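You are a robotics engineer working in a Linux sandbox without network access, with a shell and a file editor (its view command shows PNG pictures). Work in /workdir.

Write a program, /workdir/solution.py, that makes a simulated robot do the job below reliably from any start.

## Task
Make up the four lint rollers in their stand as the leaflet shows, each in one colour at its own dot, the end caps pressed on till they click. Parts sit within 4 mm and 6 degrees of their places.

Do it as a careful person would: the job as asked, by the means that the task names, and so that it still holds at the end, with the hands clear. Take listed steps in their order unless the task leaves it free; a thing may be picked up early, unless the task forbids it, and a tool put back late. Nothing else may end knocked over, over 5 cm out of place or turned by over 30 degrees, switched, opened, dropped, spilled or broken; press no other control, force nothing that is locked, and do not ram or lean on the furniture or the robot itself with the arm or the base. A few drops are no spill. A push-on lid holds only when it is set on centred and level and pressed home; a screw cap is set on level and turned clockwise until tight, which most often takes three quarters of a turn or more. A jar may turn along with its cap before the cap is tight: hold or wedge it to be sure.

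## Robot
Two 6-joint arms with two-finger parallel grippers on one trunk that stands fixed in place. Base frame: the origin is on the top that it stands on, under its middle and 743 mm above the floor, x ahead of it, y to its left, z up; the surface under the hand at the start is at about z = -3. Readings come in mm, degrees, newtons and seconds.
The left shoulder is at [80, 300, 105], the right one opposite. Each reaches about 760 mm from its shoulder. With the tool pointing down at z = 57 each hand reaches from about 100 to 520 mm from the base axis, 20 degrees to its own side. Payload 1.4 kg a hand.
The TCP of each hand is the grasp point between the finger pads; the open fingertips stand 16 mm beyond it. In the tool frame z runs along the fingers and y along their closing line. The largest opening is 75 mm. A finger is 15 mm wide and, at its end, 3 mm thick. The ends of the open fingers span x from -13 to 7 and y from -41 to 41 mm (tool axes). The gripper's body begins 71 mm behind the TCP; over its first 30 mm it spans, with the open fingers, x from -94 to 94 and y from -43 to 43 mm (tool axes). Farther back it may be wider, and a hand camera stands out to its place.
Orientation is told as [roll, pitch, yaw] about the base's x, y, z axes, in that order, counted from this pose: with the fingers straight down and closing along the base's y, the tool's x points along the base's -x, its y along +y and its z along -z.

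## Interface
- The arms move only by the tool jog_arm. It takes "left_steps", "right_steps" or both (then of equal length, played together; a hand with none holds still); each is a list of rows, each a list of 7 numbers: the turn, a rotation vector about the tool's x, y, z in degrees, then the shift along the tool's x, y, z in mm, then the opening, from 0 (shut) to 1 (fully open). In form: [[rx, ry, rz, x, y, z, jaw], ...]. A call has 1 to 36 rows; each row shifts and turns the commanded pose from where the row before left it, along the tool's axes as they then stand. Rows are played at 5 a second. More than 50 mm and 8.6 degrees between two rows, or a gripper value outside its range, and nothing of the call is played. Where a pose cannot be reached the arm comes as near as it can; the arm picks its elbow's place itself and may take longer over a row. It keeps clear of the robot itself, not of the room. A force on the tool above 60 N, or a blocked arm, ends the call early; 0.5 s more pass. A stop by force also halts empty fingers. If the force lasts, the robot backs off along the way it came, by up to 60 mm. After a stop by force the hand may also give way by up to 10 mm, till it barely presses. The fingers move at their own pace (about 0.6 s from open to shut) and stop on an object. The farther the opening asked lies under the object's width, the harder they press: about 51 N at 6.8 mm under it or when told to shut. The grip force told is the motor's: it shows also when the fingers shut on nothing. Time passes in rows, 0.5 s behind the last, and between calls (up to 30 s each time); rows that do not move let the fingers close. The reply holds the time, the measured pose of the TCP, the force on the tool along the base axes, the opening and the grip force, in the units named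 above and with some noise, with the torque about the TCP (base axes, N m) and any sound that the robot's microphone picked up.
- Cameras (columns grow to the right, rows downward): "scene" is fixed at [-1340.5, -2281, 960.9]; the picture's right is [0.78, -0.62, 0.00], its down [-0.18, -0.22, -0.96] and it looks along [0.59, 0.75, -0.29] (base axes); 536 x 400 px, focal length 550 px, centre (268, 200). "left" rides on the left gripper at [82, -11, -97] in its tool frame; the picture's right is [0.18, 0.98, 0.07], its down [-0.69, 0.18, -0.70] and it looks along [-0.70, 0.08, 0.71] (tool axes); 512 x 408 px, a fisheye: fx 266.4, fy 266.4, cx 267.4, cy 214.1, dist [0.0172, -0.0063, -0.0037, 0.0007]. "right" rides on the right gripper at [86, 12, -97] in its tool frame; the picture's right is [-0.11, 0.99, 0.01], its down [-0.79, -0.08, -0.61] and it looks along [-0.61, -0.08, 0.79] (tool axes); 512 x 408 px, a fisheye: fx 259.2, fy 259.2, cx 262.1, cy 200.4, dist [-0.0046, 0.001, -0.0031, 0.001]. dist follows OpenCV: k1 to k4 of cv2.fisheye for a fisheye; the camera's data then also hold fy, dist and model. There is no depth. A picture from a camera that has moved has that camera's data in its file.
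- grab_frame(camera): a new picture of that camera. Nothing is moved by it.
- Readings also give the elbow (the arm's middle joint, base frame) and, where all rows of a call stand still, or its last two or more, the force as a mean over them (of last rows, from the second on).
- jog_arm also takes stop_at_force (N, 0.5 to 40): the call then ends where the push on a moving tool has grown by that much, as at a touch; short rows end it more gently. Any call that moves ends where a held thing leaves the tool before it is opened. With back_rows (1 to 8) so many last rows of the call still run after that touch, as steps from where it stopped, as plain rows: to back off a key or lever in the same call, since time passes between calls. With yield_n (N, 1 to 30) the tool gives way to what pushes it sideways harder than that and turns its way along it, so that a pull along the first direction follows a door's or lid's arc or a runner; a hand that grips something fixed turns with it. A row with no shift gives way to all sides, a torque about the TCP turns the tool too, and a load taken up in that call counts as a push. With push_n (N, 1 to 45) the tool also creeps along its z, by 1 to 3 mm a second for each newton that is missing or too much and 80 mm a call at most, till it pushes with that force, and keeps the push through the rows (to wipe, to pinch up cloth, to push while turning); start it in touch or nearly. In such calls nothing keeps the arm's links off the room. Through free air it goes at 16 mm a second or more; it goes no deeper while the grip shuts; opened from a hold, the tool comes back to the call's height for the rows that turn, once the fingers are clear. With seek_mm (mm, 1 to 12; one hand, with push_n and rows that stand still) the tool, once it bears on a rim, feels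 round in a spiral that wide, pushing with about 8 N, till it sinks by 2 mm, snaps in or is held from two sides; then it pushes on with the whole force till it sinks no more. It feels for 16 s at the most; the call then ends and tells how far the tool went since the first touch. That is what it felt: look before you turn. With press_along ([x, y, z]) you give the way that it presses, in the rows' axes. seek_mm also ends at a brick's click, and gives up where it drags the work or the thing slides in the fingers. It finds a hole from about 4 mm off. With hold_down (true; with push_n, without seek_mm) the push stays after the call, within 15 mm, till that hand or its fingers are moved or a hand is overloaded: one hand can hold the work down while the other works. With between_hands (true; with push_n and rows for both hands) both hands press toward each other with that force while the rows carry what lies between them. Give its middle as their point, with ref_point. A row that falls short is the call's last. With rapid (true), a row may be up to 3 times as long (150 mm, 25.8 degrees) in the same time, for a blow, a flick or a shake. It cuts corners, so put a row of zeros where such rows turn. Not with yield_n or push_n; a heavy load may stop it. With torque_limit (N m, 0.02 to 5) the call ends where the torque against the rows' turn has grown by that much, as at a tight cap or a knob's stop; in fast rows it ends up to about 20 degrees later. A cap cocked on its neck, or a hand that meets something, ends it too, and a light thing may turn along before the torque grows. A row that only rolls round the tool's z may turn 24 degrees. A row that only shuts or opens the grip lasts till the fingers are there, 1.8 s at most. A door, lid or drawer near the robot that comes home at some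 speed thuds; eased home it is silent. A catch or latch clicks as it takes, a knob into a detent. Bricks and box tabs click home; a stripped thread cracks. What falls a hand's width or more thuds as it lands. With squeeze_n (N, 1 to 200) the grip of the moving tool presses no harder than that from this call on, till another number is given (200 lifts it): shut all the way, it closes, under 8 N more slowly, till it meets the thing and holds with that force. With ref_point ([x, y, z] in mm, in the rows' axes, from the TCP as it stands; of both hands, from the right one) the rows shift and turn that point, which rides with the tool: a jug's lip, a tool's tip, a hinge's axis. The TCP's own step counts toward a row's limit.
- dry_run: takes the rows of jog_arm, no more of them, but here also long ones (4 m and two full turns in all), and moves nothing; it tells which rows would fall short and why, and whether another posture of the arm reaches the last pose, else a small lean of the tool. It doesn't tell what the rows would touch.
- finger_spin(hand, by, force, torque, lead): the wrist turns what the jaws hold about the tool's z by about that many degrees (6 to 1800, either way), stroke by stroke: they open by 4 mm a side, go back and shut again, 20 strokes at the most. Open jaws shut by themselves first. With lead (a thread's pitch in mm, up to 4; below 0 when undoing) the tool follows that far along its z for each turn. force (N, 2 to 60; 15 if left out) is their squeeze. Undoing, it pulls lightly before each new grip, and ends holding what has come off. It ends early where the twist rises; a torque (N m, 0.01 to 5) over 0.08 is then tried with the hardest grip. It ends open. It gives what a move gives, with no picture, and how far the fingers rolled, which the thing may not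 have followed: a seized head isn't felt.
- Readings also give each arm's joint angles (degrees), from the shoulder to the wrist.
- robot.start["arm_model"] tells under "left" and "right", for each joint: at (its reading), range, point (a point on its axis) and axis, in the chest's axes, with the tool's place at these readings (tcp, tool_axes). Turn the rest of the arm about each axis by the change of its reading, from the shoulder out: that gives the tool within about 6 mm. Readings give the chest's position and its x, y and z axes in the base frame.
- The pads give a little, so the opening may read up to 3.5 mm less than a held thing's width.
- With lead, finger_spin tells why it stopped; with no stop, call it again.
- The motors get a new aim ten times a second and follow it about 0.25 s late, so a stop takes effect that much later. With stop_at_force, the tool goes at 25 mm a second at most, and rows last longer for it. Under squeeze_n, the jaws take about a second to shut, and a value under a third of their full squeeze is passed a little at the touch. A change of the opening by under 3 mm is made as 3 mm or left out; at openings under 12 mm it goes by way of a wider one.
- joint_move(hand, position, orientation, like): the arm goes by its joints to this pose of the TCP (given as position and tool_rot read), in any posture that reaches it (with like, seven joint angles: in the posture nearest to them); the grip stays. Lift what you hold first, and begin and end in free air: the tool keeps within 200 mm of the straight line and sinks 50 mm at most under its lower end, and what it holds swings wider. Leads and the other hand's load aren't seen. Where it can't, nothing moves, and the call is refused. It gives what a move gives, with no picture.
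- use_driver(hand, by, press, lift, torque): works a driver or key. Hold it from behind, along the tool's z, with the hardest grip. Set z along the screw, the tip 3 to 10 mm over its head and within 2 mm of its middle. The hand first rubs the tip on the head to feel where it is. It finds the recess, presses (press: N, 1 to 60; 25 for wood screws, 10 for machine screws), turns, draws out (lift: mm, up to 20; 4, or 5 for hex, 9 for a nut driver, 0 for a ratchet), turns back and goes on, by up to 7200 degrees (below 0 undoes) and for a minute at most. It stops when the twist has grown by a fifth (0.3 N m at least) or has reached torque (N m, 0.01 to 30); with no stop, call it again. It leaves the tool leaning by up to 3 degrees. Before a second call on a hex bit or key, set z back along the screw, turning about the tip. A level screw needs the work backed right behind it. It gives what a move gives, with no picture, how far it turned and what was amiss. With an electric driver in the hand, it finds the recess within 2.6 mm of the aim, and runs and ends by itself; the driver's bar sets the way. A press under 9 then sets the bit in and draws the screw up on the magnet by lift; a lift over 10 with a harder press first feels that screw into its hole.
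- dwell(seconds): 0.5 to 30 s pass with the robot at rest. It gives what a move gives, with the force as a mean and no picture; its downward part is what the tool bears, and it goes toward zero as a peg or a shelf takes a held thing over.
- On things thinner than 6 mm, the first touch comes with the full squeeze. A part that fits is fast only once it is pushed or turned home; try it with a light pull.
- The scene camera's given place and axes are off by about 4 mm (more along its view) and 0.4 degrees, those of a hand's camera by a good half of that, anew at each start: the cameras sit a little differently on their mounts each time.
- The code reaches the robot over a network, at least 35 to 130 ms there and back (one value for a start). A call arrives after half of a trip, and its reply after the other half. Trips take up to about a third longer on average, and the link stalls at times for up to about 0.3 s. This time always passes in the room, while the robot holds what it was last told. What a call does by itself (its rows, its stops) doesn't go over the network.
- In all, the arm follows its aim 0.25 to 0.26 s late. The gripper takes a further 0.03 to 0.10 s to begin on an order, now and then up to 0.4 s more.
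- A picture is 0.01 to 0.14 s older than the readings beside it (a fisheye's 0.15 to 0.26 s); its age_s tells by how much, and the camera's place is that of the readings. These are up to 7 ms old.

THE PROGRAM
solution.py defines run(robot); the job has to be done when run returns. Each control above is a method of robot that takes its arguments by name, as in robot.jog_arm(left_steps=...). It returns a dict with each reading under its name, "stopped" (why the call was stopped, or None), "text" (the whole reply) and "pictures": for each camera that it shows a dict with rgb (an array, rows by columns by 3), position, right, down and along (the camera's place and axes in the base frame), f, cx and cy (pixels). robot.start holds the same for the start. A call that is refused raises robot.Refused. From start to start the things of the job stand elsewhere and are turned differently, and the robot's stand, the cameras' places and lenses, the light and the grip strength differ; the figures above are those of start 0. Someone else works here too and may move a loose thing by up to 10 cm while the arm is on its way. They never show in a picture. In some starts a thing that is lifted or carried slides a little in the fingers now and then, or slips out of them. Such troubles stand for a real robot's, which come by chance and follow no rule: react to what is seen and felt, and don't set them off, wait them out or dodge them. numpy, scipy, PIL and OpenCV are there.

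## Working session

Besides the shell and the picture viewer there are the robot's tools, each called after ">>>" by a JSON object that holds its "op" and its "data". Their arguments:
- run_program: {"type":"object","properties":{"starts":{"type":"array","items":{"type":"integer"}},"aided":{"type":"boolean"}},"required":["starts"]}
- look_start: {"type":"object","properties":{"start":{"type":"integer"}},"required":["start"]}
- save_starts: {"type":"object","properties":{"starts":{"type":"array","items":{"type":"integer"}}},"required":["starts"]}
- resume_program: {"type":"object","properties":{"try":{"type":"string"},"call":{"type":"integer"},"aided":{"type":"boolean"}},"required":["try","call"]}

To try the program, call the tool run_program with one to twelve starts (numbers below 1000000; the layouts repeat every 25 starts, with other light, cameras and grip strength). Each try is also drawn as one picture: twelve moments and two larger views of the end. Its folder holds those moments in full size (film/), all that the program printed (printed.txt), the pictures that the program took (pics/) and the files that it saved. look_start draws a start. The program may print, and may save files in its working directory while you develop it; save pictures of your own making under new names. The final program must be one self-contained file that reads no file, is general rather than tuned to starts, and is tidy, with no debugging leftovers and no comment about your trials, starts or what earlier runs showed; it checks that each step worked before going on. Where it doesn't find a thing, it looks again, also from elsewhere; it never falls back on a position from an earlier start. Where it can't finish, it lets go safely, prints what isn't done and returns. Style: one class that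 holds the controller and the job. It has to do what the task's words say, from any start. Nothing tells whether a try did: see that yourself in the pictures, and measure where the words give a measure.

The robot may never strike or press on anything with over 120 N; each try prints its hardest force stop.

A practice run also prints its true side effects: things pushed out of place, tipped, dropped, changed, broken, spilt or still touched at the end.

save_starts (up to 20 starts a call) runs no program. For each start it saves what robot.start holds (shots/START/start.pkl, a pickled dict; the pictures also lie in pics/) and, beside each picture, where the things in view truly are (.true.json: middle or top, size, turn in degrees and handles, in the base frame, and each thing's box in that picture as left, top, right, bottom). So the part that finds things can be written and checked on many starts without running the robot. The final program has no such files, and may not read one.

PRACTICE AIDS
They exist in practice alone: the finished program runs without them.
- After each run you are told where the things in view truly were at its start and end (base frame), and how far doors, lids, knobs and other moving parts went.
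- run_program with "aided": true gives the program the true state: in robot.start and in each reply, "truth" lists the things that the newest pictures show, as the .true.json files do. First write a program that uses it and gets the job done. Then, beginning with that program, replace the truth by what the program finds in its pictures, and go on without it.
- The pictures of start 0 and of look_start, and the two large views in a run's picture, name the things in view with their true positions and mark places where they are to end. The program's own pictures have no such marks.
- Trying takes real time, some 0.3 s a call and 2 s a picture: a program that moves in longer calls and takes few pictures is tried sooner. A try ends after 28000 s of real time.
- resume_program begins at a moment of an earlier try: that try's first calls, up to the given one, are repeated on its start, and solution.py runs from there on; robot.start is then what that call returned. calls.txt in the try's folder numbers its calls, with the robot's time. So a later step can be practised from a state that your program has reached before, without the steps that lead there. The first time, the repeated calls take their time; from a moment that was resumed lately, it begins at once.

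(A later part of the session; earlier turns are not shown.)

View /workdir/runs/028_start14/film.png

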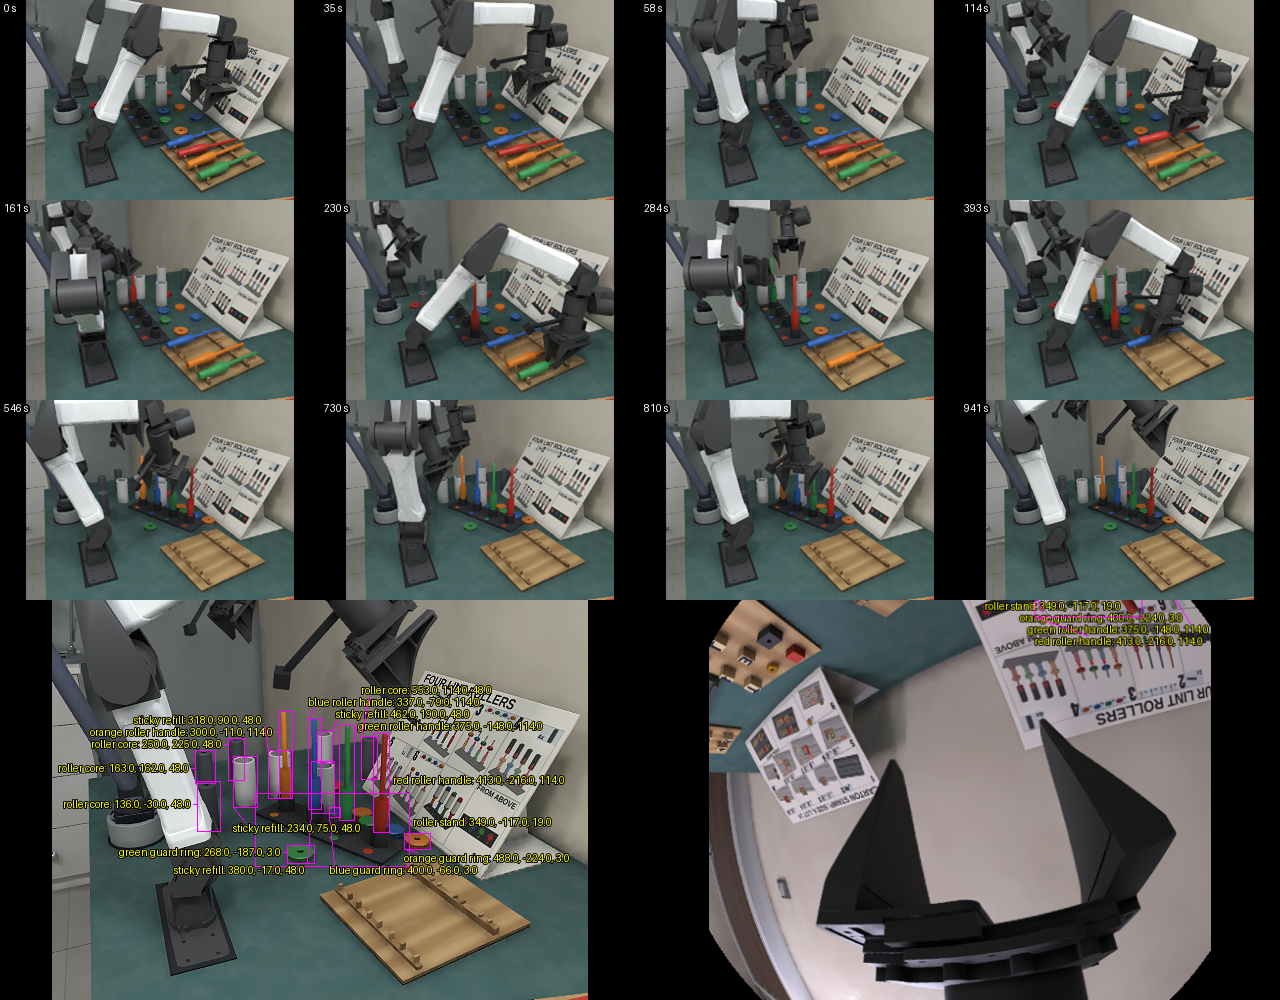

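```bash
cd /workdir && wc -l src/*.py && cat src/a_geometry.py
```

```text
   365 src/a_geometry.py
   323 src/b_vision.py
   455 src/c_belief.py
   310 src/d_motion.py
   235 src/e_plan.py
   286 src/f_job.py
  1974 total
"""Make up four lint rollers in their stand with a two-armed robot.

The order is the leaflet's: handles, guard rings, cores, refills, end caps.

The hand cameras first survey the bench. One Kalman filter then holds the poses of all parts together with the
errors of both arms, and every picture refines it by the outlines of the parts. Each part is looked at again before
it is taken, measured in the fingers, lined up over its seat with both cameras, lowered, and checked where it sits.

Lengths are in mm, angles in degrees and forces in newtons. A pose is a point p and a rotation matrix R.
"""
from itertools import product
from types import SimpleNamespace as Record

import cv2
import numpy as np
from scipy.optimize import least_squares
from scipy.spatial import ConvexHull
from scipy.spatial.transform import Rotation

# ---------------------------------------------------------------------------------------------------- geometry

X, Y, Z = np.eye(3)
DEGREE = np.pi / 180
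TOOL_DOWN = np.diag([-1.0, 1.0, -1.0])


def length(v):
    return np.sqrt(np.sum(np.square(v), axis=-1))


def unit(v):
    return v / (length(v)[..., None] + 1e-12)


def turn(axis, degrees):
    """Rotation(s) about the x, y or z axis, which is given as 0, 1 or 2."""
    angle = np.radians(degrees)
    i, j = (axis + 1) % 3, (axis + 2) % 3
    R = np.zeros(np.shape(angle) + (3, 3))
    R[..., axis, axis] = 1
    R[..., i, i] = R[..., j, j] = np.cos(angle)
    R[..., j, i] = np.sin(angle)
    R[..., i, j] = -R[..., j, i]
    return R


def rotation(vector):
    return Rotation.from_rotvec(vector, degrees=True).as_matrix()


def rotation_vector(R):
    return Rotation.from_matrix(R).as_rotvec(degrees=True)


def angle_between(a, b):
    return np.degrees(np.arctan2(length(np.cross(a, b)), np.sum(a * b, axis=-1)))


def align(a, b):
    """The smallest rotation that takes direction a to direction b."""
    return rotation(unit(np.cross(a, b)) * angle_between(a, b))


def frames_about(axis, toward, step):
    """Rotations whose z is the axis, this many degrees apart; the first one's x leans toward a direction."""
    across = unit(np.cross(axis, toward))
    return np.column_stack([np.cross(across, axis), across, axis]) @ turn(2, np.arange(0, 360, step))


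def twist_map(origin, R, point):
    """Takes a small shift and turn of a frame, in the axes R, to the shift and turn of a point that rides on it."""
    M = np.zeros((6, 6))
    M[:3, :3] = M[3:, 3:] = R
    M[:3, 3:] = np.cross(R.T, point - origin).T * DEGREE
    return M


def eased(steps):
    """Shares of a way that is this many full steps long, with a gentle start and end."""
    count = int(np.ceil(steps + min(steps, 2) + 1e-6))
    speeds = np.minimum(np.minimum(np.arange(1, count + 1), np.arange(count, 0, -1)), 3)
    return np.cumsum(speeds) / speeds.sum()


def tool_axes(heading, tilt):
    """Tool rotation(s) with a level closing line and the fingers raised from straight down toward the heading."""
    return turn(2, heading) @ turn(1, -np.asarray(tilt, float)) @ TOOL_DOWN


# ---------------------------------------------------------------------------------------------------- the arms

SIDE = {"left": 1, "right": -1}
OTHER = {"left": "right", "right": "left"}
SHOULDER = {hand: np.array([60.0, 300.0 * side, 105.0]) for hand, side in SIDE.items()}
SHOULDER_OFFSET, UPPER_ARM, FOREARM, WRIST = 20.0, 264.0, np.array([245.0, 0.0, 60.0]), 74.0
WRIST_TO_TCP = np.array([44.0, 0.0, 166.3])
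FLANGE = turn(1, 90)
JOINT_LOW = np.array([-135.0, -80.0, -66.0, -84.0, -78.0, -112.0])
JOINT_HIGH = np.array([135.0, 112.0, 80.0, 85.0, 78.0, 112.0])
JOINT_STOPS = np.array([[-146.0, -87.0, -87.0, -87.0, -87.0, -117.0], [146.0, 117.0, 84.0, 87.0, 87.0, 117.0]])
LINK_MASSES = (1.47, 0.98, 0.47, 0.4, 0.7)
JOINT_REACH = np.array([5.5, 5.5, 5.5, 4.5, 4.0, 3.0])
STIFFNESS = np.array([80.0, 80.0, 80.0, 10.0, 10.0, 10.0]) * DEGREE
FULL_OPENING = 75.0

# An arm's errors: joint offsets, sag for each N m, backlash, what differs with each posture, and the shift and turn
# of its camera's mount and of its base. The readings and commands are those of an arm without any.
OFFSET, SAG, BACKLASH, PLAY, MOUNT, BASE = (slice(6 * i, 6 * i + 6) for i in range(6))
ARM_ERRORS = np.ravel([[0, 0, 0, 0, 0, 0], [0, 0.045, 0.06, 0.3, 0.36, 0.3], [0.14, 0.055, 0.02, 0.13, 0.11, 0.08],
                       [0, 0, 0, 0, 0, 0], [0, 0, 0, 0, 0, 0], [0, 0, 0, 0, -0.77, 0]])
ARM_SPREAD = np.ravel([[1.5, 0.3, 0.3, 2.4, 2.0, 2.5], [0, 0.02, 0.03, 0.1, 0.2, 0.3], [0.03, 0, 0, 0.04, 0.04, 0.04],
                       [0.09, 0.07, 0.07, 0.1, 0.1, 0.1], [2.5, 2.5, 2.5, 0.25, 0.25, 0.25], [3, 2.5, 2, 0.2, 0.3, 0]])
AS_READ = {hand: Record(hand=hand, errors=np.zeros(len(ARM_ERRORS))) for hand in SIDE}

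# The arms' foot plates, the balls over both that the robot keeps each hand out of, and the camera mast between them.
FOOT, FOOT_HALF = {hand: shoulder * [1, 1, 0] for hand, shoulder in SHOULDER.items()}, np.array([38, 102, 14])
GUARDED = {hand: np.array([[*FOOT[foot] + [0, y, z], radius]
                           for foot, half, z, radius in ((hand, 72, 32, 44), (OTHER[hand], 79, 18, 49))
                           for y in np.linspace(-half, half, 7)]) for hand in SIDE}
MAST = [(np.array(start, float), np.array(end, float), radius) for start, end, radius in (
    ([-5, 0, -10], [-5, 0, 62], 60), ([0, 0, 0], [0, 0, 122], 48), ([0, 0, 115], [-140, 0, 500], 30))]

# How far each joint stops short of its command: by friction, by friction for each N m, by sag for each N m, and anyway.
LAG = np.array([[0.32, 0, 0, 0], [0.17, 0.125, 0, -0.1], [0.15, 0.125, 0, -0.1], [0.55, 0.37, 0, -0.05],
                [0.5, 0.5, 0, 0], [0.43, 0.2, 0, 0]])
LAG_SPREAD = np.array([[0.08, 0, 0, 0.03]] + 2 * [[0.08, 0.03, 0.03, 0.08]] + 3 * [[0.12, 0.15, 0.12, 0.06]])

# Corners of the convex pieces of a finger (y counts from its pad) and of the palm, in the tool frame.
FINGER = (np.array([[7, 0, 16], [7, 3, 16], [-6, 0, 16], [-6, 3, 16], [7, 0, -70], [7, 30, -70], [7, 30, -46],
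                    [-55, 0, -35], [-55, 10, -35], [-55, 0, -70], [-55, 23, -70]], float),
          np.array([[-55, 0, -35], [-55, 10, -35], [-55, 0, -70], [-55, 23, -70], [-102, 0, -52], [-102, 22, -52],
                    [-102, 0, -70], [-102, 22, -70]], float))
FINGERTIPS = FINGER[0][0]
PALM = np.array([[x, y, z] for x in (-104, 8) for y in (-42, 42) for z in (-135, -63)], float)

# Balls (x, y, z, radius) that cover the links, each in the frame of its link.
LINK_BALLS = [np.array(balls, float) for balls in (
    [[0, 0, -65, 46], [20, 0, 0, 46]],
    [[0, 0, z, 43] for z in (55, 105, 155, 205)],
    [[0, 0, 0, 48], [45, 0, 55, 42]] + [[x, 0, 60, 37] for x in (95, 145, 195)],
    [[0, 0, 0, 40], [64, 0, 50, 35], [64, 0, 80, 36]])]
LINK_ENDS = np.cumsum([len(balls) for balls in LINK_BALLS])
HAND_BALLS = np.array([[-44, 0, z, 32] for z in (-180, -145, -112)]
                      + [[x, y, -80, 19] for x in (-88, -48, -9) for y in (-24, 0, 24)], float)
FINGER_BALLS = np.array([[3.5, 1.5, 12.5, 4], [-5, 1.5, 10, 4.5], [2, 3, 2, 5.5], [-13, 2.5, 0, 6], [0, 6, -12, 8],
                         [-24, 4, -14, 9], [-3, 12, -30, 12], [-38, 8, -33, 13], [-6, 17, -52, 16],
                         [-45, 12, -55, 16], [-86, 11, -61, 15]], float)


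def arm_base(arm):
    return SHOULDER[arm.hand] + arm.errors[BASE][:3], rotation(arm.errors[BASE][3:])


def arm_chain(arm, q):
    """Joint points, joint axes, link frames and tool pose for one or many sets of joint angles."""
    q, (origin, upright) = np.asarray(q, float), arm_base(arm)
    base = upright @ turn(2, q[..., 0])
    upper = base @ turn(1, q[..., 1])
    fore = upper @ turn(1, q[..., 2])
    wrist = fore @ turn(1, q[..., 3])
    R = wrist @ turn(2, -q[..., 4]) @ turn(0, q[..., 5]) @ FLANGE
    shoulder = origin + SHOULDER_OFFSET * base[..., 0]
    elbow = shoulder + UPPER_ARM * upper[..., 2]
    knuckle = elbow + fore @ FOREARM
    centre = knuckle + WRIST * wrist[..., 0]
    points = [np.broadcast_to(origin, elbow.shape), shoulder, elbow, knuckle, centre, centre]
    axes = [base[..., 2], base[..., 1], base[..., 1], base[..., 1], -wrist[..., 2], R[..., 2]]
    return Record(points=np.stack(points, -2), axes=np.stack(axes, -2), frames=(base, upper, fore, wrist),
                  p=centre + R @ WRIST_TO_TCP, R=R)


def joint_angles(arm, p, R):
    """Joint angles, with the elbow up, for one or many tool poses; NaN where a pose is out of reach."""
    origin, upright = arm_base(arm)
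    centre = (p - R @ WRIST_TO_TCP - origin) @ upright
    swing = np.degrees(np.arctan2(centre[..., 1], centre[..., 0]))
    M = turn(2, -swing) @ upright.T @ R @ FLANGE.T
    sideways = -np.degrees(np.arcsin(np.clip(M[..., 1, 0], -1, 1)))
    pitch = np.degrees(np.arctan2(-M[..., 2, 0], M[..., 0, 0]))
    M = turn(2, sideways) @ turn(1, -pitch) @ M
    roll = np.degrees(np.arctan2(M[..., 2, 1], M[..., 1, 1]))
    out = length(centre[..., :2]) - SHOULDER_OFFSET - WRIST * np.cos(pitch * DEGREE)
    up = centre[..., 2] + WRIST * np.sin(pitch * DEGREE)
    fore = length(FOREARM)
    cosine = (out ** 2 + up ** 2 - UPPER_ARM ** 2 - fore ** 2) / (2 * UPPER_ARM * fore)
    bend = np.where(np.abs(cosine) <= 1, np.arccos(np.clip(cosine, -1, 1)), np.nan)
    shoulder = np.degrees(np.arctan2(out, up) - np.arctan2(fore * np.sin(bend), UPPER_ARM + fore * np.cos(bend)))
    elbow = np.degrees(bend + np.arctan2(FOREARM[2], FOREARM[0])) - 90
    return np.stack([swing, shoulder, elbow, pitch - shoulder - elbow, sideways, roll], -1)


def joint_limits(arm):
    """The range of the true joint angles in which their readings are within the limits too."""
    return JOINT_LOW + np.maximum(arm.errors[OFFSET], -1), JOINT_HIGH + np.minimum(arm.errors[OFFSET], 1)


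def joint_room(arm, q):
    """How far the joints stay from their limits; below zero where a posture can't be taken."""
    low, high = joint_limits(arm)
    return np.nan_to_num(np.minimum(q - low, high - q), nan=-99).min(-1)


def arm_jacobian(chain, point):
    """Shift and turn of a point on the hand for one degree of each joint."""
    return np.vstack([np.cross(chain.axes, point - chain.points).T * DEGREE, chain.axes.T])


def gravity_torques(chain):
    """The torque (N m) that the arm's own weight puts on each joint."""
    points = chain.points
    centres = [*(points[1:5] + points[2:6]) / 2, points[5] + chain.R @ [20, 0, 80]]
    torques = np.zeros(6)
    for link, (centre, mass) in enumerate(zip(centres, LINK_MASSES), 2):
        torques[:link] -= 9.81e-3 * mass * np.cross(chain.axes, centre - points)[:link, 2]
    return torques


def deflection(chain, point, force):
    """How far the commands have to lead the joints for the hand to push with a force at a point."""
    return np.cross(chain.axes, point - chain.points) @ force / 1000 / STIFFNESS


def gripper_pieces(opening):
    """Corners of the gripper's convex pieces in the tool frame."""
    return [(piece + Y * opening / 2) * [1, side, 1] for piece in FINGER for side in (1, -1)] + [PALM]


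def gripper_balls(opening, camera):
    """Balls that cover the gripper and its camera in the tool frame; those of the fingers come last."""
    body = camera + [6, 0, -12]
    stalk = [[*np.array([-15, 0, -124]) * (1 - k) + body * k, 9] for k in (0.25, 0.45, 0.65)]
    fingers = [(FINGER_BALLS + [0, opening / 2, 0, 0]) * [1, side, 1, 1] for side in (1, -1)]
    return np.vstack([HAND_BALLS, stalk, [[*body, 20]], *fingers])


def arm_balls(arm, q, tool_balls):
    """Centres (postures x balls x 3) and radii of the balls that cover an arm, from the shoulder out."""
    chain = arm_chain(arm, q)
    frames = [(chain.points[:, i], chain.frames[i], balls) for i, balls in enumerate(LINK_BALLS)]
    frames.append((chain.p, chain.R, tool_balls))
    centres = [p[:, None] + balls[:, :3] @ R.transpose(0, 2, 1) for p, R, balls in frames]
    return np.concatenate(centres, 1), np.concatenate([balls[:, 3] for _, _, balls in frames])


def cylinder_distance(points, start, end, radius):
    half = length(end - start) / 2
    offset = points - (start + end) / 2
    along = offset @ unit(end - start)
    side = np.sqrt(np.maximum(np.einsum("...i,...i", offset, offset) - along ** 2, 0)) - radius
    ends = np.abs(along) - half
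    return np.where((side > 0) & (ends > 0), np.hypot(side, ends), np.maximum(side, ends))


def ball_gaps(points, centres, radii):
    """For rows of points, the distance from each to the nearest ball of the same row."""
    squares = np.sum(points ** 2, 2)[:, :, None] + np.sum(centres ** 2, 2)[:, None]
    return (np.sqrt(np.abs(squares - 2 * points @ centres.transpose(0, 2, 1))) - radii).min(2)


def body_gap(hand, centres, radii):
    """How far the hand stays from its own upper arm, the arms' feet and the mast, for rows of an arm's balls."""
    _, upper, _, wrist = LINK_ENDS
    gaps = [ball_gaps(centres[:, wrist:], centres[:, :upper], radii[:upper]),
            ball_gaps(centres[:, wrist:], GUARDED[hand][None, :, :3], GUARDED[hand][:, 3])]
    gaps += [cylinder_distance(centres[:, wrist:], *piece) + 3 for piece in MAST[:2]]
    return (np.min(gaps, 0) - radii[wrist:]).min(1)


def box_distance(points, centre, R, half):
    excess = np.abs((points - centre) @ R) - half
    return length(np.maximum(excess, 0)) + np.minimum(excess.max(-1), 0)


# ---------------------------------------------------------------------------------------------------- the parts

COLOURS = ("red", "orange", "green", "blue")
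TINTS = ("grey", "bench", "wood") + COLOURS

# Sections (radius, height) of the parts, anticlockwise, for a kit of scale 1; the true scale is measured.
PROFILES = {kind: np.array(profile, float) for kind, profile in {
    "handle": [[0, 0], [9.9, 0], [11, 1.2], [11, 36], [13.1, 52], [13.5, 60], [13.5, 73], [12.9, 82], [11.75, 91.3],
               [4.85, 91.3], [4.85, 208.5], [2.7, 211.1], [0, 211.1]],
    "ring": [[6.5, 0], [23.9, 0], [24.8, 0.9], [24.8, 9], [24, 9.8], [6.5, 9.8], [5.6, 8.9], [5.6, 0.9]],
    "core": [[5.6, 0], [17.8, 0], [18.7, 1], [18.7, 99.9], [5.6, 99.9]],
    "refill": [[19.6, 0], [24.05, 0], [24.05, 101.5], [19.6, 101.5]],
    "cap": [[0, 0], [20.7, 0], [21.2, 0.5], [21.2, 13.9], [19.4, 16], [0, 16]],
    "socket": [[13.1, 9.7], [18.2, 9.7], [18.2, 41.2], [13.1, 41.2]],
    "dot": [[0, 9.7], [9.1, 9.7], [9.1, 9.9], [0, 9.9]]}.items()}
RADIUS = {kind: profile[:, 0].max() for kind, profile in PROFILES.items()}
HEIGHT = {kind: profile[:, 1].max() for kind, profile in PROFILES.items()}
GRIP_LENGTH, GRIP_BULGE, ROD_RADIUS, HANDLE_SLANT = 91.0, 66.0, 4.8, 93.6
STAND_HALF = np.array([159.0, 45.5, 4.85])
SOCKET_PITCH, SOCKET_ROW, DOT_ROW = 79.05, -9.0, 27.9


def socket_place(index):
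    return np.array([(index - 1.5) * SOCKET_PITCH, SOCKET_ROW, 0.0])


def solids_of(thing):
    """The solids of revolution of a thing, each as its profile, its place in the thing's frame and its tint."""
    if thing.kind != "stand":
        return [(PROFILES[thing.kind], np.zeros(3), thing.colour)]
    dots = [(PROFILES["dot"], socket_place(i) + Y * (DOT_ROW - SOCKET_ROW), colour)
            for i, colour in enumerate(thing.order)]
    return dots + [(PROFILES["socket"], socket_place(i), "grey") for i in range(len(thing.order))]


def outline(profile, eye, spacing, with_creases):
    """Points, tangents and outward directions along the edges of a solid seen from eye, and which are creases."""
    edges = np.roll(profile, -1, 0) - profile
    normals = unit(edges[:, ::-1] * [1, -1])
    out, bearing = np.hypot(eye[0], eye[1]) + 1e-9, np.arctan2(eye[1], eye[0])
    level = normals[:, 1] * (eye[2] - profile[:, 1]) - normals[:, 0] * profile[:, 0]
    rows = []
    for i, (corner, edge, normal) in enumerate(zip(profile, edges, normals)):
        if corner[0] > 0 and normals[i - 1] @ edge < 0:
            angles = np.linspace(0, 2 * np.pi, max(12, int(2 * np.pi * corner[0] / spacing)), endpoint=False) + 0.1
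            before, after = (normals[k, 0] * out * np.cos(angles) + level[k] > 0 for k in (i - 1, i))
            crease = before & after & with_creases
            rows += [[angles[k], *corner, 0, 0, 1, *(normals[i - 1] + normal), crease[k]]
                     for k in np.flatnonzero((before != after) | crease)]
        if corner[0] > 0 and abs(level[i]) < abs(normal[0]) * out:
            angle, count = np.arccos(-level[i] / (normal[0] * out)), round(length(edge) / spacing)
            rows += [[side * angle, *(corner + edge * (k + 0.5) / count), *unit(edge), 0, *normal, False]
                     for side in (1, -1) for k in range(count)]
    rows = np.array(rows, float).reshape(-1, 9)
    frames = turn(2, np.degrees(rows[:, 0] + bearing))
    radial, around = frames[..., 0], frames[..., 1]
    return (radial * rows[:, 1:2] + Z * rows[:, 2:3], radial * rows[:, 3:4] + Z * rows[:, 4:5] + around * rows[:, 5:6],
            radial * rows[:, 6:7] + Z * rows[:, 7:8], rows[:, 8] > 0)


def hidden_by_solid(profile, eye, points):
    """Which points a solid hides from the eye; all are given in the solid's frame."""
    edges = np.roll(profile, -1, 0) - profile
    nr, nz = unit(edges[:, ::-1] * [1, -1]).T
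    rays = points - eye
    offset = nr * profile[:, 0] + nz * (profile[:, 1] - eye[2])
    a = nr ** 2 * np.sum(rays[:, :2] ** 2, 1)[:, None] - (nz * rays[:, 2:]) ** 2
    b = nr ** 2 * (rays[:, :2] @ eye[:2])[:, None] + offset * nz * rays[:, 2:]
    c = nr ** 2 * (eye[:2] @ eye[:2]) - offset ** 2
    root = np.sqrt(np.maximum(b * b - a * c, 0))
    t = np.stack([-b - root, -b + root]) / (a + 1e-12)
    hits = eye + t[..., None] * rays[:, None]
    dr, dz = np.hypot(hits[..., 0], hits[..., 1]) - profile[:, 0], hits[..., 2] - profile[:, 1]
    share = (dr * edges[:, 0] + dz * edges[:, 1]) / np.sum(edges ** 2, 1)
    on_face = (np.abs(nr * dr + nz * dz) < 0.02) & (share >= 0) & (share <= 1)
    return (on_face & (t > 0) & (t < 1 - 2 / length(rays)[:, None])).any((0, 2))


def hidden_by_piece(corners, eye, points, margin):
    """Which points a convex piece, grown by the margin, hides from the eye."""
    planes = ConvexHull(corners).equations
    rate = (points - eye) @ planes[:, :3].T
    t = -(planes[:, :3] @ eye + planes[:, 3] - margin) / (rate + 1e-12)
    enter, leave = np.where(rate < 0, t, 0).max(1), np.where(rate > 0, t, 1).min(1)
    return (enter < leave) & (enter < 1 - 5 / length(points - eye))


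def hidden_by_balls(centres, radii, eye, points):
    along = np.clip(unit(points - eye) @ (centres - eye).T, 0, length(points - eye)[:, None] - 8)
    return (length(eye + along[..., None] * unit(points - eye)[:, None] - centres) < radii).any(1)
```

```bash
cd /workdir && cat src/d_motion.py
```

```text
    # ------------------------------------------------------------------------------------------ keeping clear

    def hulls(self, thing):
        """Cylinders (start, end, radius) that cover a thing."""
        p, R = self.pose(thing)
        if thing.kind == "stand":
            pieces = [(socket_place(i), socket_place(i) + Z * HEIGHT["socket"], RADIUS["socket"]) for i in range(4)]
        elif thing.kind == "handle":
            pieces = [(0 * Z, Z * GRIP_LENGTH, RADIUS["handle"]), (Z * GRIP_LENGTH, Z * HEIGHT["handle"], ROD_RADIUS)]
        else:
            pieces = [(0 * Z, Z * HEIGHT[thing.kind], RADIUS[thing.kind])]
        return [(p + R @ start * self.scale, p + R @ end * self.scale, radius * self.scale)
                for start, end, radius in pieces]

    def tool_balls(self, arm):
        """Balls that cover an arm's gripper and what it holds, in the tool frame."""
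        p, R = self.pose(arm)
        balls = []
        for start, end, radius in self.hulls(arm.held) if arm.held else []:
            rim = turn(2, np.linspace(0, 360, int(radius / 2.5), endpoint=False)) @ X @ self.pose(arm.held)[1].T
            for middle in np.linspace(start, end, 2 + int(length(end - start) / 18)):
                balls += [[*(middle + spoke * (radius - 3) - p) @ R, 4] for spoke in rim]
        return np.vstack([*balls, gripper_balls(max(arm.opening, arm.jaw), arm.mount[0])])

    def surroundings(self, arm, near=(), other_postures=None):
        """What an arm has to keep clear of. At work its fingers may come up to the things that are named as near."""
        other = self.arms[OTHER[arm.hand]]
        postures = self.posture(other)[None] if other_postures is None else np.reshape(other_postures, (-1, 6))
        centres, radii = arm_balls(other, postures, self.tool_balls(other))
        shapes = [(cylinder_distance, piece, False) for piece in MAST]
        shapes += [(box_distance, box, False) for box in self.boxes] + [(box_distance, box, True) for box in self.trays]
        shapes += [(box_distance, (foot, np.eye(3), FOOT_HALF), True) for foot in FOOT.values()]
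        shapes.append((cylinder_distance, (FOOT[other.hand], SHOULDER[other.hand] + Z * 50, 65), False))
        for thing in self.located():
            if thing.rest != "held":
                shapes += [(cylinder_distance, hull, thing.slot in near) for hull in self.hulls(thing)]
            if thing.kind == "stand":
                p, R = self.pose(thing)
                shapes.append((box_distance, (p, R, STAND_HALF * [1, 1, 2] * self.scale), False))
        return Record(shapes=shapes, centres=centres.reshape(-1, 3), radii=np.tile(radii, len(postures)) + 8)

    def clearance(self, arm, q, tool_balls, around, at_work=False):
        """The least distance, for each posture, between an arm and its surroundings, itself included."""
        centres, radii = arm_balls(arm, q, tool_balls)
        base, _, _, hand = LINK_ENDS
        own = body_gap(arm.hand, centres, radii)
        if (own < 40).any():
            as_read = arm_balls(AS_READ[arm.hand], q[own < 40] - self.joint_errors(arm, q[own.argmin()]), tool_balls)
            own[own < 40] = np.minimum(own[own < 40] + 4, body_gap(arm.hand, *as_read))
        wrist = np.sum((centres[:, hand - 1] - SHOULDER[arm.hand]) * turn(2, q[:, 0])[..., 0], 1) - 50
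        centres, radii = centres[:, base:], radii[base:]
        fingers = at_work * 999.0 * (np.arange(len(radii)) >= len(radii) - 2 * len(FINGER_BALLS))
        gaps = (centres[..., 2] - radii - self.bench) * (1 if at_work else 0.4) + radii + fingers
        if len(around.radii):
            gaps = np.minimum(gaps, ball_gaps(centres, around.centres[None], around.radii))
        middles = centres.mean(0)
        spread = length(centres - middles).max(0) + radii + 40
        for distance, shape, near in around.shapes:
            close = distance(middles, *shape) < spread
            if close.any():
                gaps[:, close] = np.minimum(gaps[:, close], distance(centres[:, close], *shape) + near * fingers[close])
        return np.min([(gaps - radii).min(1), own, wrist], 0)

    def route(self, arm, goal):
        """Postures that lead an arm to the goal through free air, found by two random trees; else None."""
        balls, around = self.tool_balls(arm), self.surroundings(arm)
        ends = np.array([self.posture(arm), goal])
        tight = self.clearance(arm, ends, balls, around) - 2

        def free_part(a, b):
            line = np.linspace(a, b, 2 + int(length((b - a) * JOINT_REACH) / 10))
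            needed = np.minimum(margin, (tight + 0.15 * length((line[:, None] - ends) * JOINT_REACH)).min(1))
            blocked = np.flatnonzero(self.clearance(arm, line, balls, around) < needed)
            return (line[int(blocked[0] * 0.7)], False) if len(blocked) else (b, True)

        def grow(tree, target):
            branch = min(tree, key=lambda branch: length((branch[-1] - target) * JOINT_REACH))
            end, arrived = free_part(branch[-1], target)
            tree.append(branch + [end])
            return arrived

        trees, margin = ([[ends[0]]], [[ends[1]]]), 20
        if free_part(*ends)[1]:
            return ends
        for count in range(500):
            margin = 20 if count < 200 else 10
            spread = self.random.uniform(20, 200 + count) / JOINT_REACH
            target = self.random.normal(ends[0] + (ends[1] - ends[0]) * self.random.beta(0.5, 0.5), spread)
            grow(trees[count % 2], np.clip(target, *joint_limits(arm)))
            if grow(trees[1 - count % 2], trees[count % 2][-1][-1]):
                break
        else:
            return None
        path = trees[0][-1] + trees[1][-1][-2::-1]
        for _ in range(40):
            i, j = np.sort(self.random.choice(len(path) - 1, 2))
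            a, b = (path[k] + (path[k + 1] - path[k]) * self.random.random() for k in (i, j))
            if i < j and free_part(a, b)[1]:
                path = path[:i + 1] + [a, b] + path[j + 1:]
        for i in range(len(path) - 2, 0, -1):
            if free_part(path[i - 1], path[i + 1])[1]:
                del path[i]

    # ------------------------------------------------------------------------------------------ moving

    def posture(self, arm):
        """The joint angles that an arm is believed to have truly."""
        return arm.q + self.joint_errors(arm, arm.q)

    def anchor(self, arm):
        """Command an arm to where it is, so that its commanded pose is known."""
        arm.aim, arm.command = self.read_pose(arm.hand), arm.q
        try:
            self.take_reading(self.robot.joint_move(hand=arm.hand, position=self.reading[arm.hand + "_position"],
                                                    orientation=self.reading[arm.hand + "_tool_rot"]))
        except self.robot.Refused:
            arm.lag_covariance[:, 3, 3] += 0.5

    def play(self, arm, commands, **options):
        """Send joint commands to an arm, as rows of steps of its tool that are rounded as the robot rounds them."""
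        waiting, rows = list(np.clip(commands, *JOINT_STOPS)), []
        while waiting:
            (p, R), chain = arm.aim, arm_chain(AS_READ[arm.hand], waiting[0])
            swing, shift = rotation_vector(R.T @ chain.R).round(2), ((chain.p - p) @ R).round(1)
            if length(swing) > 8.4 or length(shift) > 48:
                waiting.insert(0, (arm.command + waiting[0]) / 2)
            else:
                rows.append(np.r_[swing, shift, arm.jaw / FULL_OPENING].tolist())
                arm.aim, arm.command = (p + R @ shift, R @ rotation(swing)), waiting.pop(0)
        for first in range(0, len(rows), 36):
            self.take_reading(self.robot.jog_arm(**{arm.hand + "_steps": rows[first:first + 36]}, **options))
            self.clicked |= any(sound in self.reading["text"] for sound in ("click", "snap"))
            if self.reading["stopped"]:
                reason = self.reading["stopped"]
                self.anchor(arm)
                self.anchor(self.arms[OTHER[arm.hand]])
                raise RuntimeError(reason)
        if arm.held and arm.opening < arm.width - 6:
            raise RuntimeError(f"the {arm.held.colour} {arm.held.kind} has slipped out of the fingers")
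        if "out of reach" in self.reading["text"]:
            self.anchor(arm)

    def drive(self, arm, path, free=True):
        """Follow true postures, with the commands ahead by the joints' lag, which is learnt in free air."""
        start, at, way, commands = arm.q, arm.q, np.zeros(6), []
        for posture in path:
            goal = posture - self.joint_errors(arm, posture)
            turned = (np.abs(goal - at) > 0.08) & (np.sign(goal - at) != way)
            start, way = np.where(turned, at, start), np.where(turned, np.sign(goal - at), way)
            at = np.where(way * (goal - at) > 0, goal, at)
            chain = arm_chain(arm, at)
            torques = gravity_torques(chain)
            causes = np.column_stack([way, way * np.abs(torques), torques, np.ones(6)])
            payload = WEIGHT[arm.held.kind] if arm.held else 0
            commands.append(at + np.sum(arm.lag * causes, 1) + deflection(chain, chain.p, Z * payload))
        self.play(arm, commands + commands[-1:])
        if free:
            spread = np.einsum("jab,jb->ja", arm.lag_covariance, causes)
            telling = (np.abs(at - start) > 0.4) & (np.abs(at - arm.q) < 1.2) & (arm.command == commands[-1])
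            gain = spread * (telling / (np.sum(spread * causes, 1) + 0.2 ** 2))[:, None]
            arm.lag += gain * (at - arm.q)[:, None]
            arm.lag_covariance += (0.04 * LAG_SPREAD[:, None]) ** 2 * np.eye(4) - gain[:, :, None] * spread[:, None]

    def withdraw(self, arm):
        """Raise an arm clear of the work, on its own side."""
        swing = 15 * SIDE[arm.hand]
        p = SHOULDER[arm.hand] + turn(2, swing) @ [270, 0, 215]
        self.travel(arm, joint_angles(arm, p, tool_axes(swing, 42)), precedence=False)

    def travel(self, arm, goal, precedence=True):
        """Take an arm to a posture through free air; if it has precedence, the other arm makes way where it must."""
        if joint_room(arm, goal) < -6:
            raise RuntimeError(f"a pose is out of the {arm.hand} arm's reach")
        path = self.route(arm, goal)
        if path is None and precedence:
            self.withdraw(self.arms[OTHER[arm.hand]])
            path = self.route(arm, goal)
        if path is None:
            raise RuntimeError(f"the {arm.hand} arm finds no free way")
        arm.watched = None
        for a, b in zip(path, path[1:]):
            chain = arm_chain(arm, np.linspace(a, b, 9))
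            swing = length(rotation_vector(chain.R[1:] @ chain.R[:-1].transpose(0, 2, 1)))
            rows = 8 * max(length(np.diff(chain.p, axis=0)).max() / 42, swing.max() / 8, np.abs(b - a).max() / 80)
            self.drive(arm, a + (b - a) * eased(rows)[:, None])
            if np.abs(self.posture(arm) - b).max() > 4:
                self.anchor(arm)
                raise RuntimeError(f"the {arm.hand} arm was held up on its way")

    def glide(self, arm, p, R, step=10.0, free=True):
        """Move the tool to a pose along a straight line."""
        here, axes = self.pose(arm)
        swing = rotation_vector(R @ axes.T)
        shares = eased(max(length(p - here), 3 * length(swing)) / step)[:, None]
        path = joint_angles(arm, here + (p - here) * shares, rotation(swing * shares) @ axes)
        if joint_room(arm, path).min() < -6:
            raise RuntimeError(f"a pose is out of the {arm.hand} arm's reach")
        self.drive(arm, path, free)

    def settle(self, arm, p, R, tolerance, point=np.zeros(3)):
        """Bring the tool to a pose in free air and nudge it till a point of it is within the tolerance; else False."""
        for count in range(7):
            self.glide(arm, p, R)
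            here, axes = self.pose(arm)
            miss = length((here - p + (axes - R) @ point) * [1, 1, 0.7])
            if miss < tolerance * (1 + count / 6):
                break
        return miss < tolerance + 3

    def set_jaws(self, arm, opening, squeeze=200):
        arm.jaw = min(opening, FULL_OPENING)
        self.play(arm, [arm.command] * 2, squeeze_n=squeeze)

    # ------------------------------------------------------------------------------------------ looking around

    def viewpoint(self, arm, target, distance, elevation, across, other_postures=None, depth=0):
        """Put a camera where it sees a point, and this deep below it, well and from the side of a direction."""
        headings, tilts, ranges, glances = (grid.ravel() for grid in np.meshgrid(
            np.arange(-180, 180, 15) + self.random.uniform(0, 15), np.arange(0, 70, 10),
            distance * np.array([0.8, 1.0, 1.3, 1.7, 2.2]), range(len(GLANCES))))
        R = tool_axes(headings, tilts)
        sight = np.einsum("nij,nj->ni", R, GLANCES[glances])
        eyes = target - sight * ranges[:, None]
        q = joint_angles(arm, eyes - R @ arm.mount[0], R)
        cost = (np.abs(np.log(ranges / distance)) + np.abs(np.degrees(np.arcsin(-sight[:, 2])) - elevation) / 50
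                + np.array([0, 0.14, 0.14, 0.5])[glances] + length((q - arm.q) * JOINT_REACH) / 1500
                + 1.5 * (sight @ unit(across)) ** 2)
        able = (joint_room(arm, q) > 4) & (np.minimum(eyes, eyes - R @ arm.mount[0])[:, 2] > self.bench + 150)
        order = np.flatnonzero(able)[np.argsort(cost[able])][:400]
        around = self.surroundings(arm, other_postures=other_postures)
        for first in range(0, len(order), 40):
            batch = order[first:first + 40]
            good = self.clearance(arm, q[batch], gripper_balls(FULL_OPENING, arm.mount[0]), around) > 24
            lines = np.linspace(eyes[batch], target - 45 * sight[batch], 16, axis=1)
            good &= ball_gaps(lines, around.centres[None], around.radii).min(1) > -4
            lines -= np.linspace(0 * Z, depth * Z, 16)
            for shape_distance, shape, _ in around.shapes:
                good &= shape_distance(lines, *shape).min(1) > 0
            if good.any():
                arm.jaw = FULL_OPENING
                self.travel(arm, q[batch[good][0]])
                arm.watched = target
                return True
        return False

    def still_picture(self, arm):
        self.play(arm, [arm.command])
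        return self.picture(arm)

    def survey(self):
        """Picture the bench from above what may stand on it, and find the parts, the tray and the leaflets."""
        self.list_parts()
        unknown = [(np.array([500, 0, 0]), np.eye(3), np.array([370, 900, 105])),
                   (np.array([500, 0, -50]), turn(1, 31), np.array([80, 900, 420]))]
        self.boxes, views = unknown, []
        for arm in self.arms.values():
            self.anchor(arm)
            self.drive(arm, self.posture(arm) - eased(1)[:, None] * [0, 3, 3, 0, 0, 0])
        for arm in self.arms.values():
            arm.jaw = 0
            for swing, reach, height, tilt, twist in SURVEY:
                swing *= SIDE[arm.hand]
                p = SHOULDER[arm.hand] * [1, 1, 0] + turn(2, swing) @ [reach, 0, height]
                self.travel(arm, joint_angles(arm, p, tool_axes(swing + twist * SIDE[arm.hand], tilt)))
                views.append(self.still_picture(arm))
                arm.palettes.append(views[-1].palette)
        self.map_bench(views)
        self.search(views)

    def map_bench(self, views):
        self.boxes = []
        self.rough_calibration(views)
        self.find_missing(views)
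        list(self.revisit(views))
        self.bare = tint_shares(views, self.bench)[0]["bench"]
        self.boxes = leaflet_boxes(views, self.bench, [thing.p for thing in self.located() if thing.colour == "grey"])
        for thing in self.located():
            if thing.rest == "lying" and thing.p[2] > self.bench + 18:
                middle = thing.p + thing.R[:, 2] * HEIGHT["handle"] / 2 * self.scale - Z * 24
                self.trays.append((middle, align(X, unit(thing.R[:, 2] * [1, 1, 0])), np.array([130, 45, 18])))

    def look_at(self, place):
        """A studied picture of a place from the nearer camera that can get a view of it; else None."""
        for arm in sorted(self.arms.values(), key=lambda arm: abs(length(place - SHOULDER[arm.hand]) - 330)):
            if self.viewpoint(arm, place, 250, self.random.uniform(45, 75), self.random.normal(size=3) * [1, 1, 0]):
                return self.study(self.still_picture(arm))
        return None

    def search(self, earlier=()):
        """Find the things that have gone missing: where they were, round about there, and all over the bench."""
        places, views = [], list(earlier)
        for thing in self.located():
            place = np.mean([hull[:2] for hull in self.hulls(thing)], (0, 1))
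            for _ in range(3 if thing.seat or thing is self.stand else 1):
                if thing.missed >= 2 and (self.stand.rest or not thing.seat):
                    views += filter(None, [self.look_at(place)])
            if thing.missed >= 2 and (self.stand.rest or not thing.seat):
                thing.rest = thing.seat = None
                places += [place * [1, 1, 0] + turn(2, 137.5 * k) @ X * 45 * np.sqrt(k) for k in range(7)]
            elif not self.stand.rest:
                thing.missed = 0
        for place in places + [np.array(spot, float) for spot in 2 * SEARCH]:
            if not self.missing():
                return
            views += filter(None, [self.look_at(place)])
            self.find_missing(views[-5:] if self.stand.rest else views[-30:])
        if self.missing():
            raise RuntimeError("not found: " + ", ".join(f"{thing.colour} {thing.kind}" for thing in self.missing()))
```

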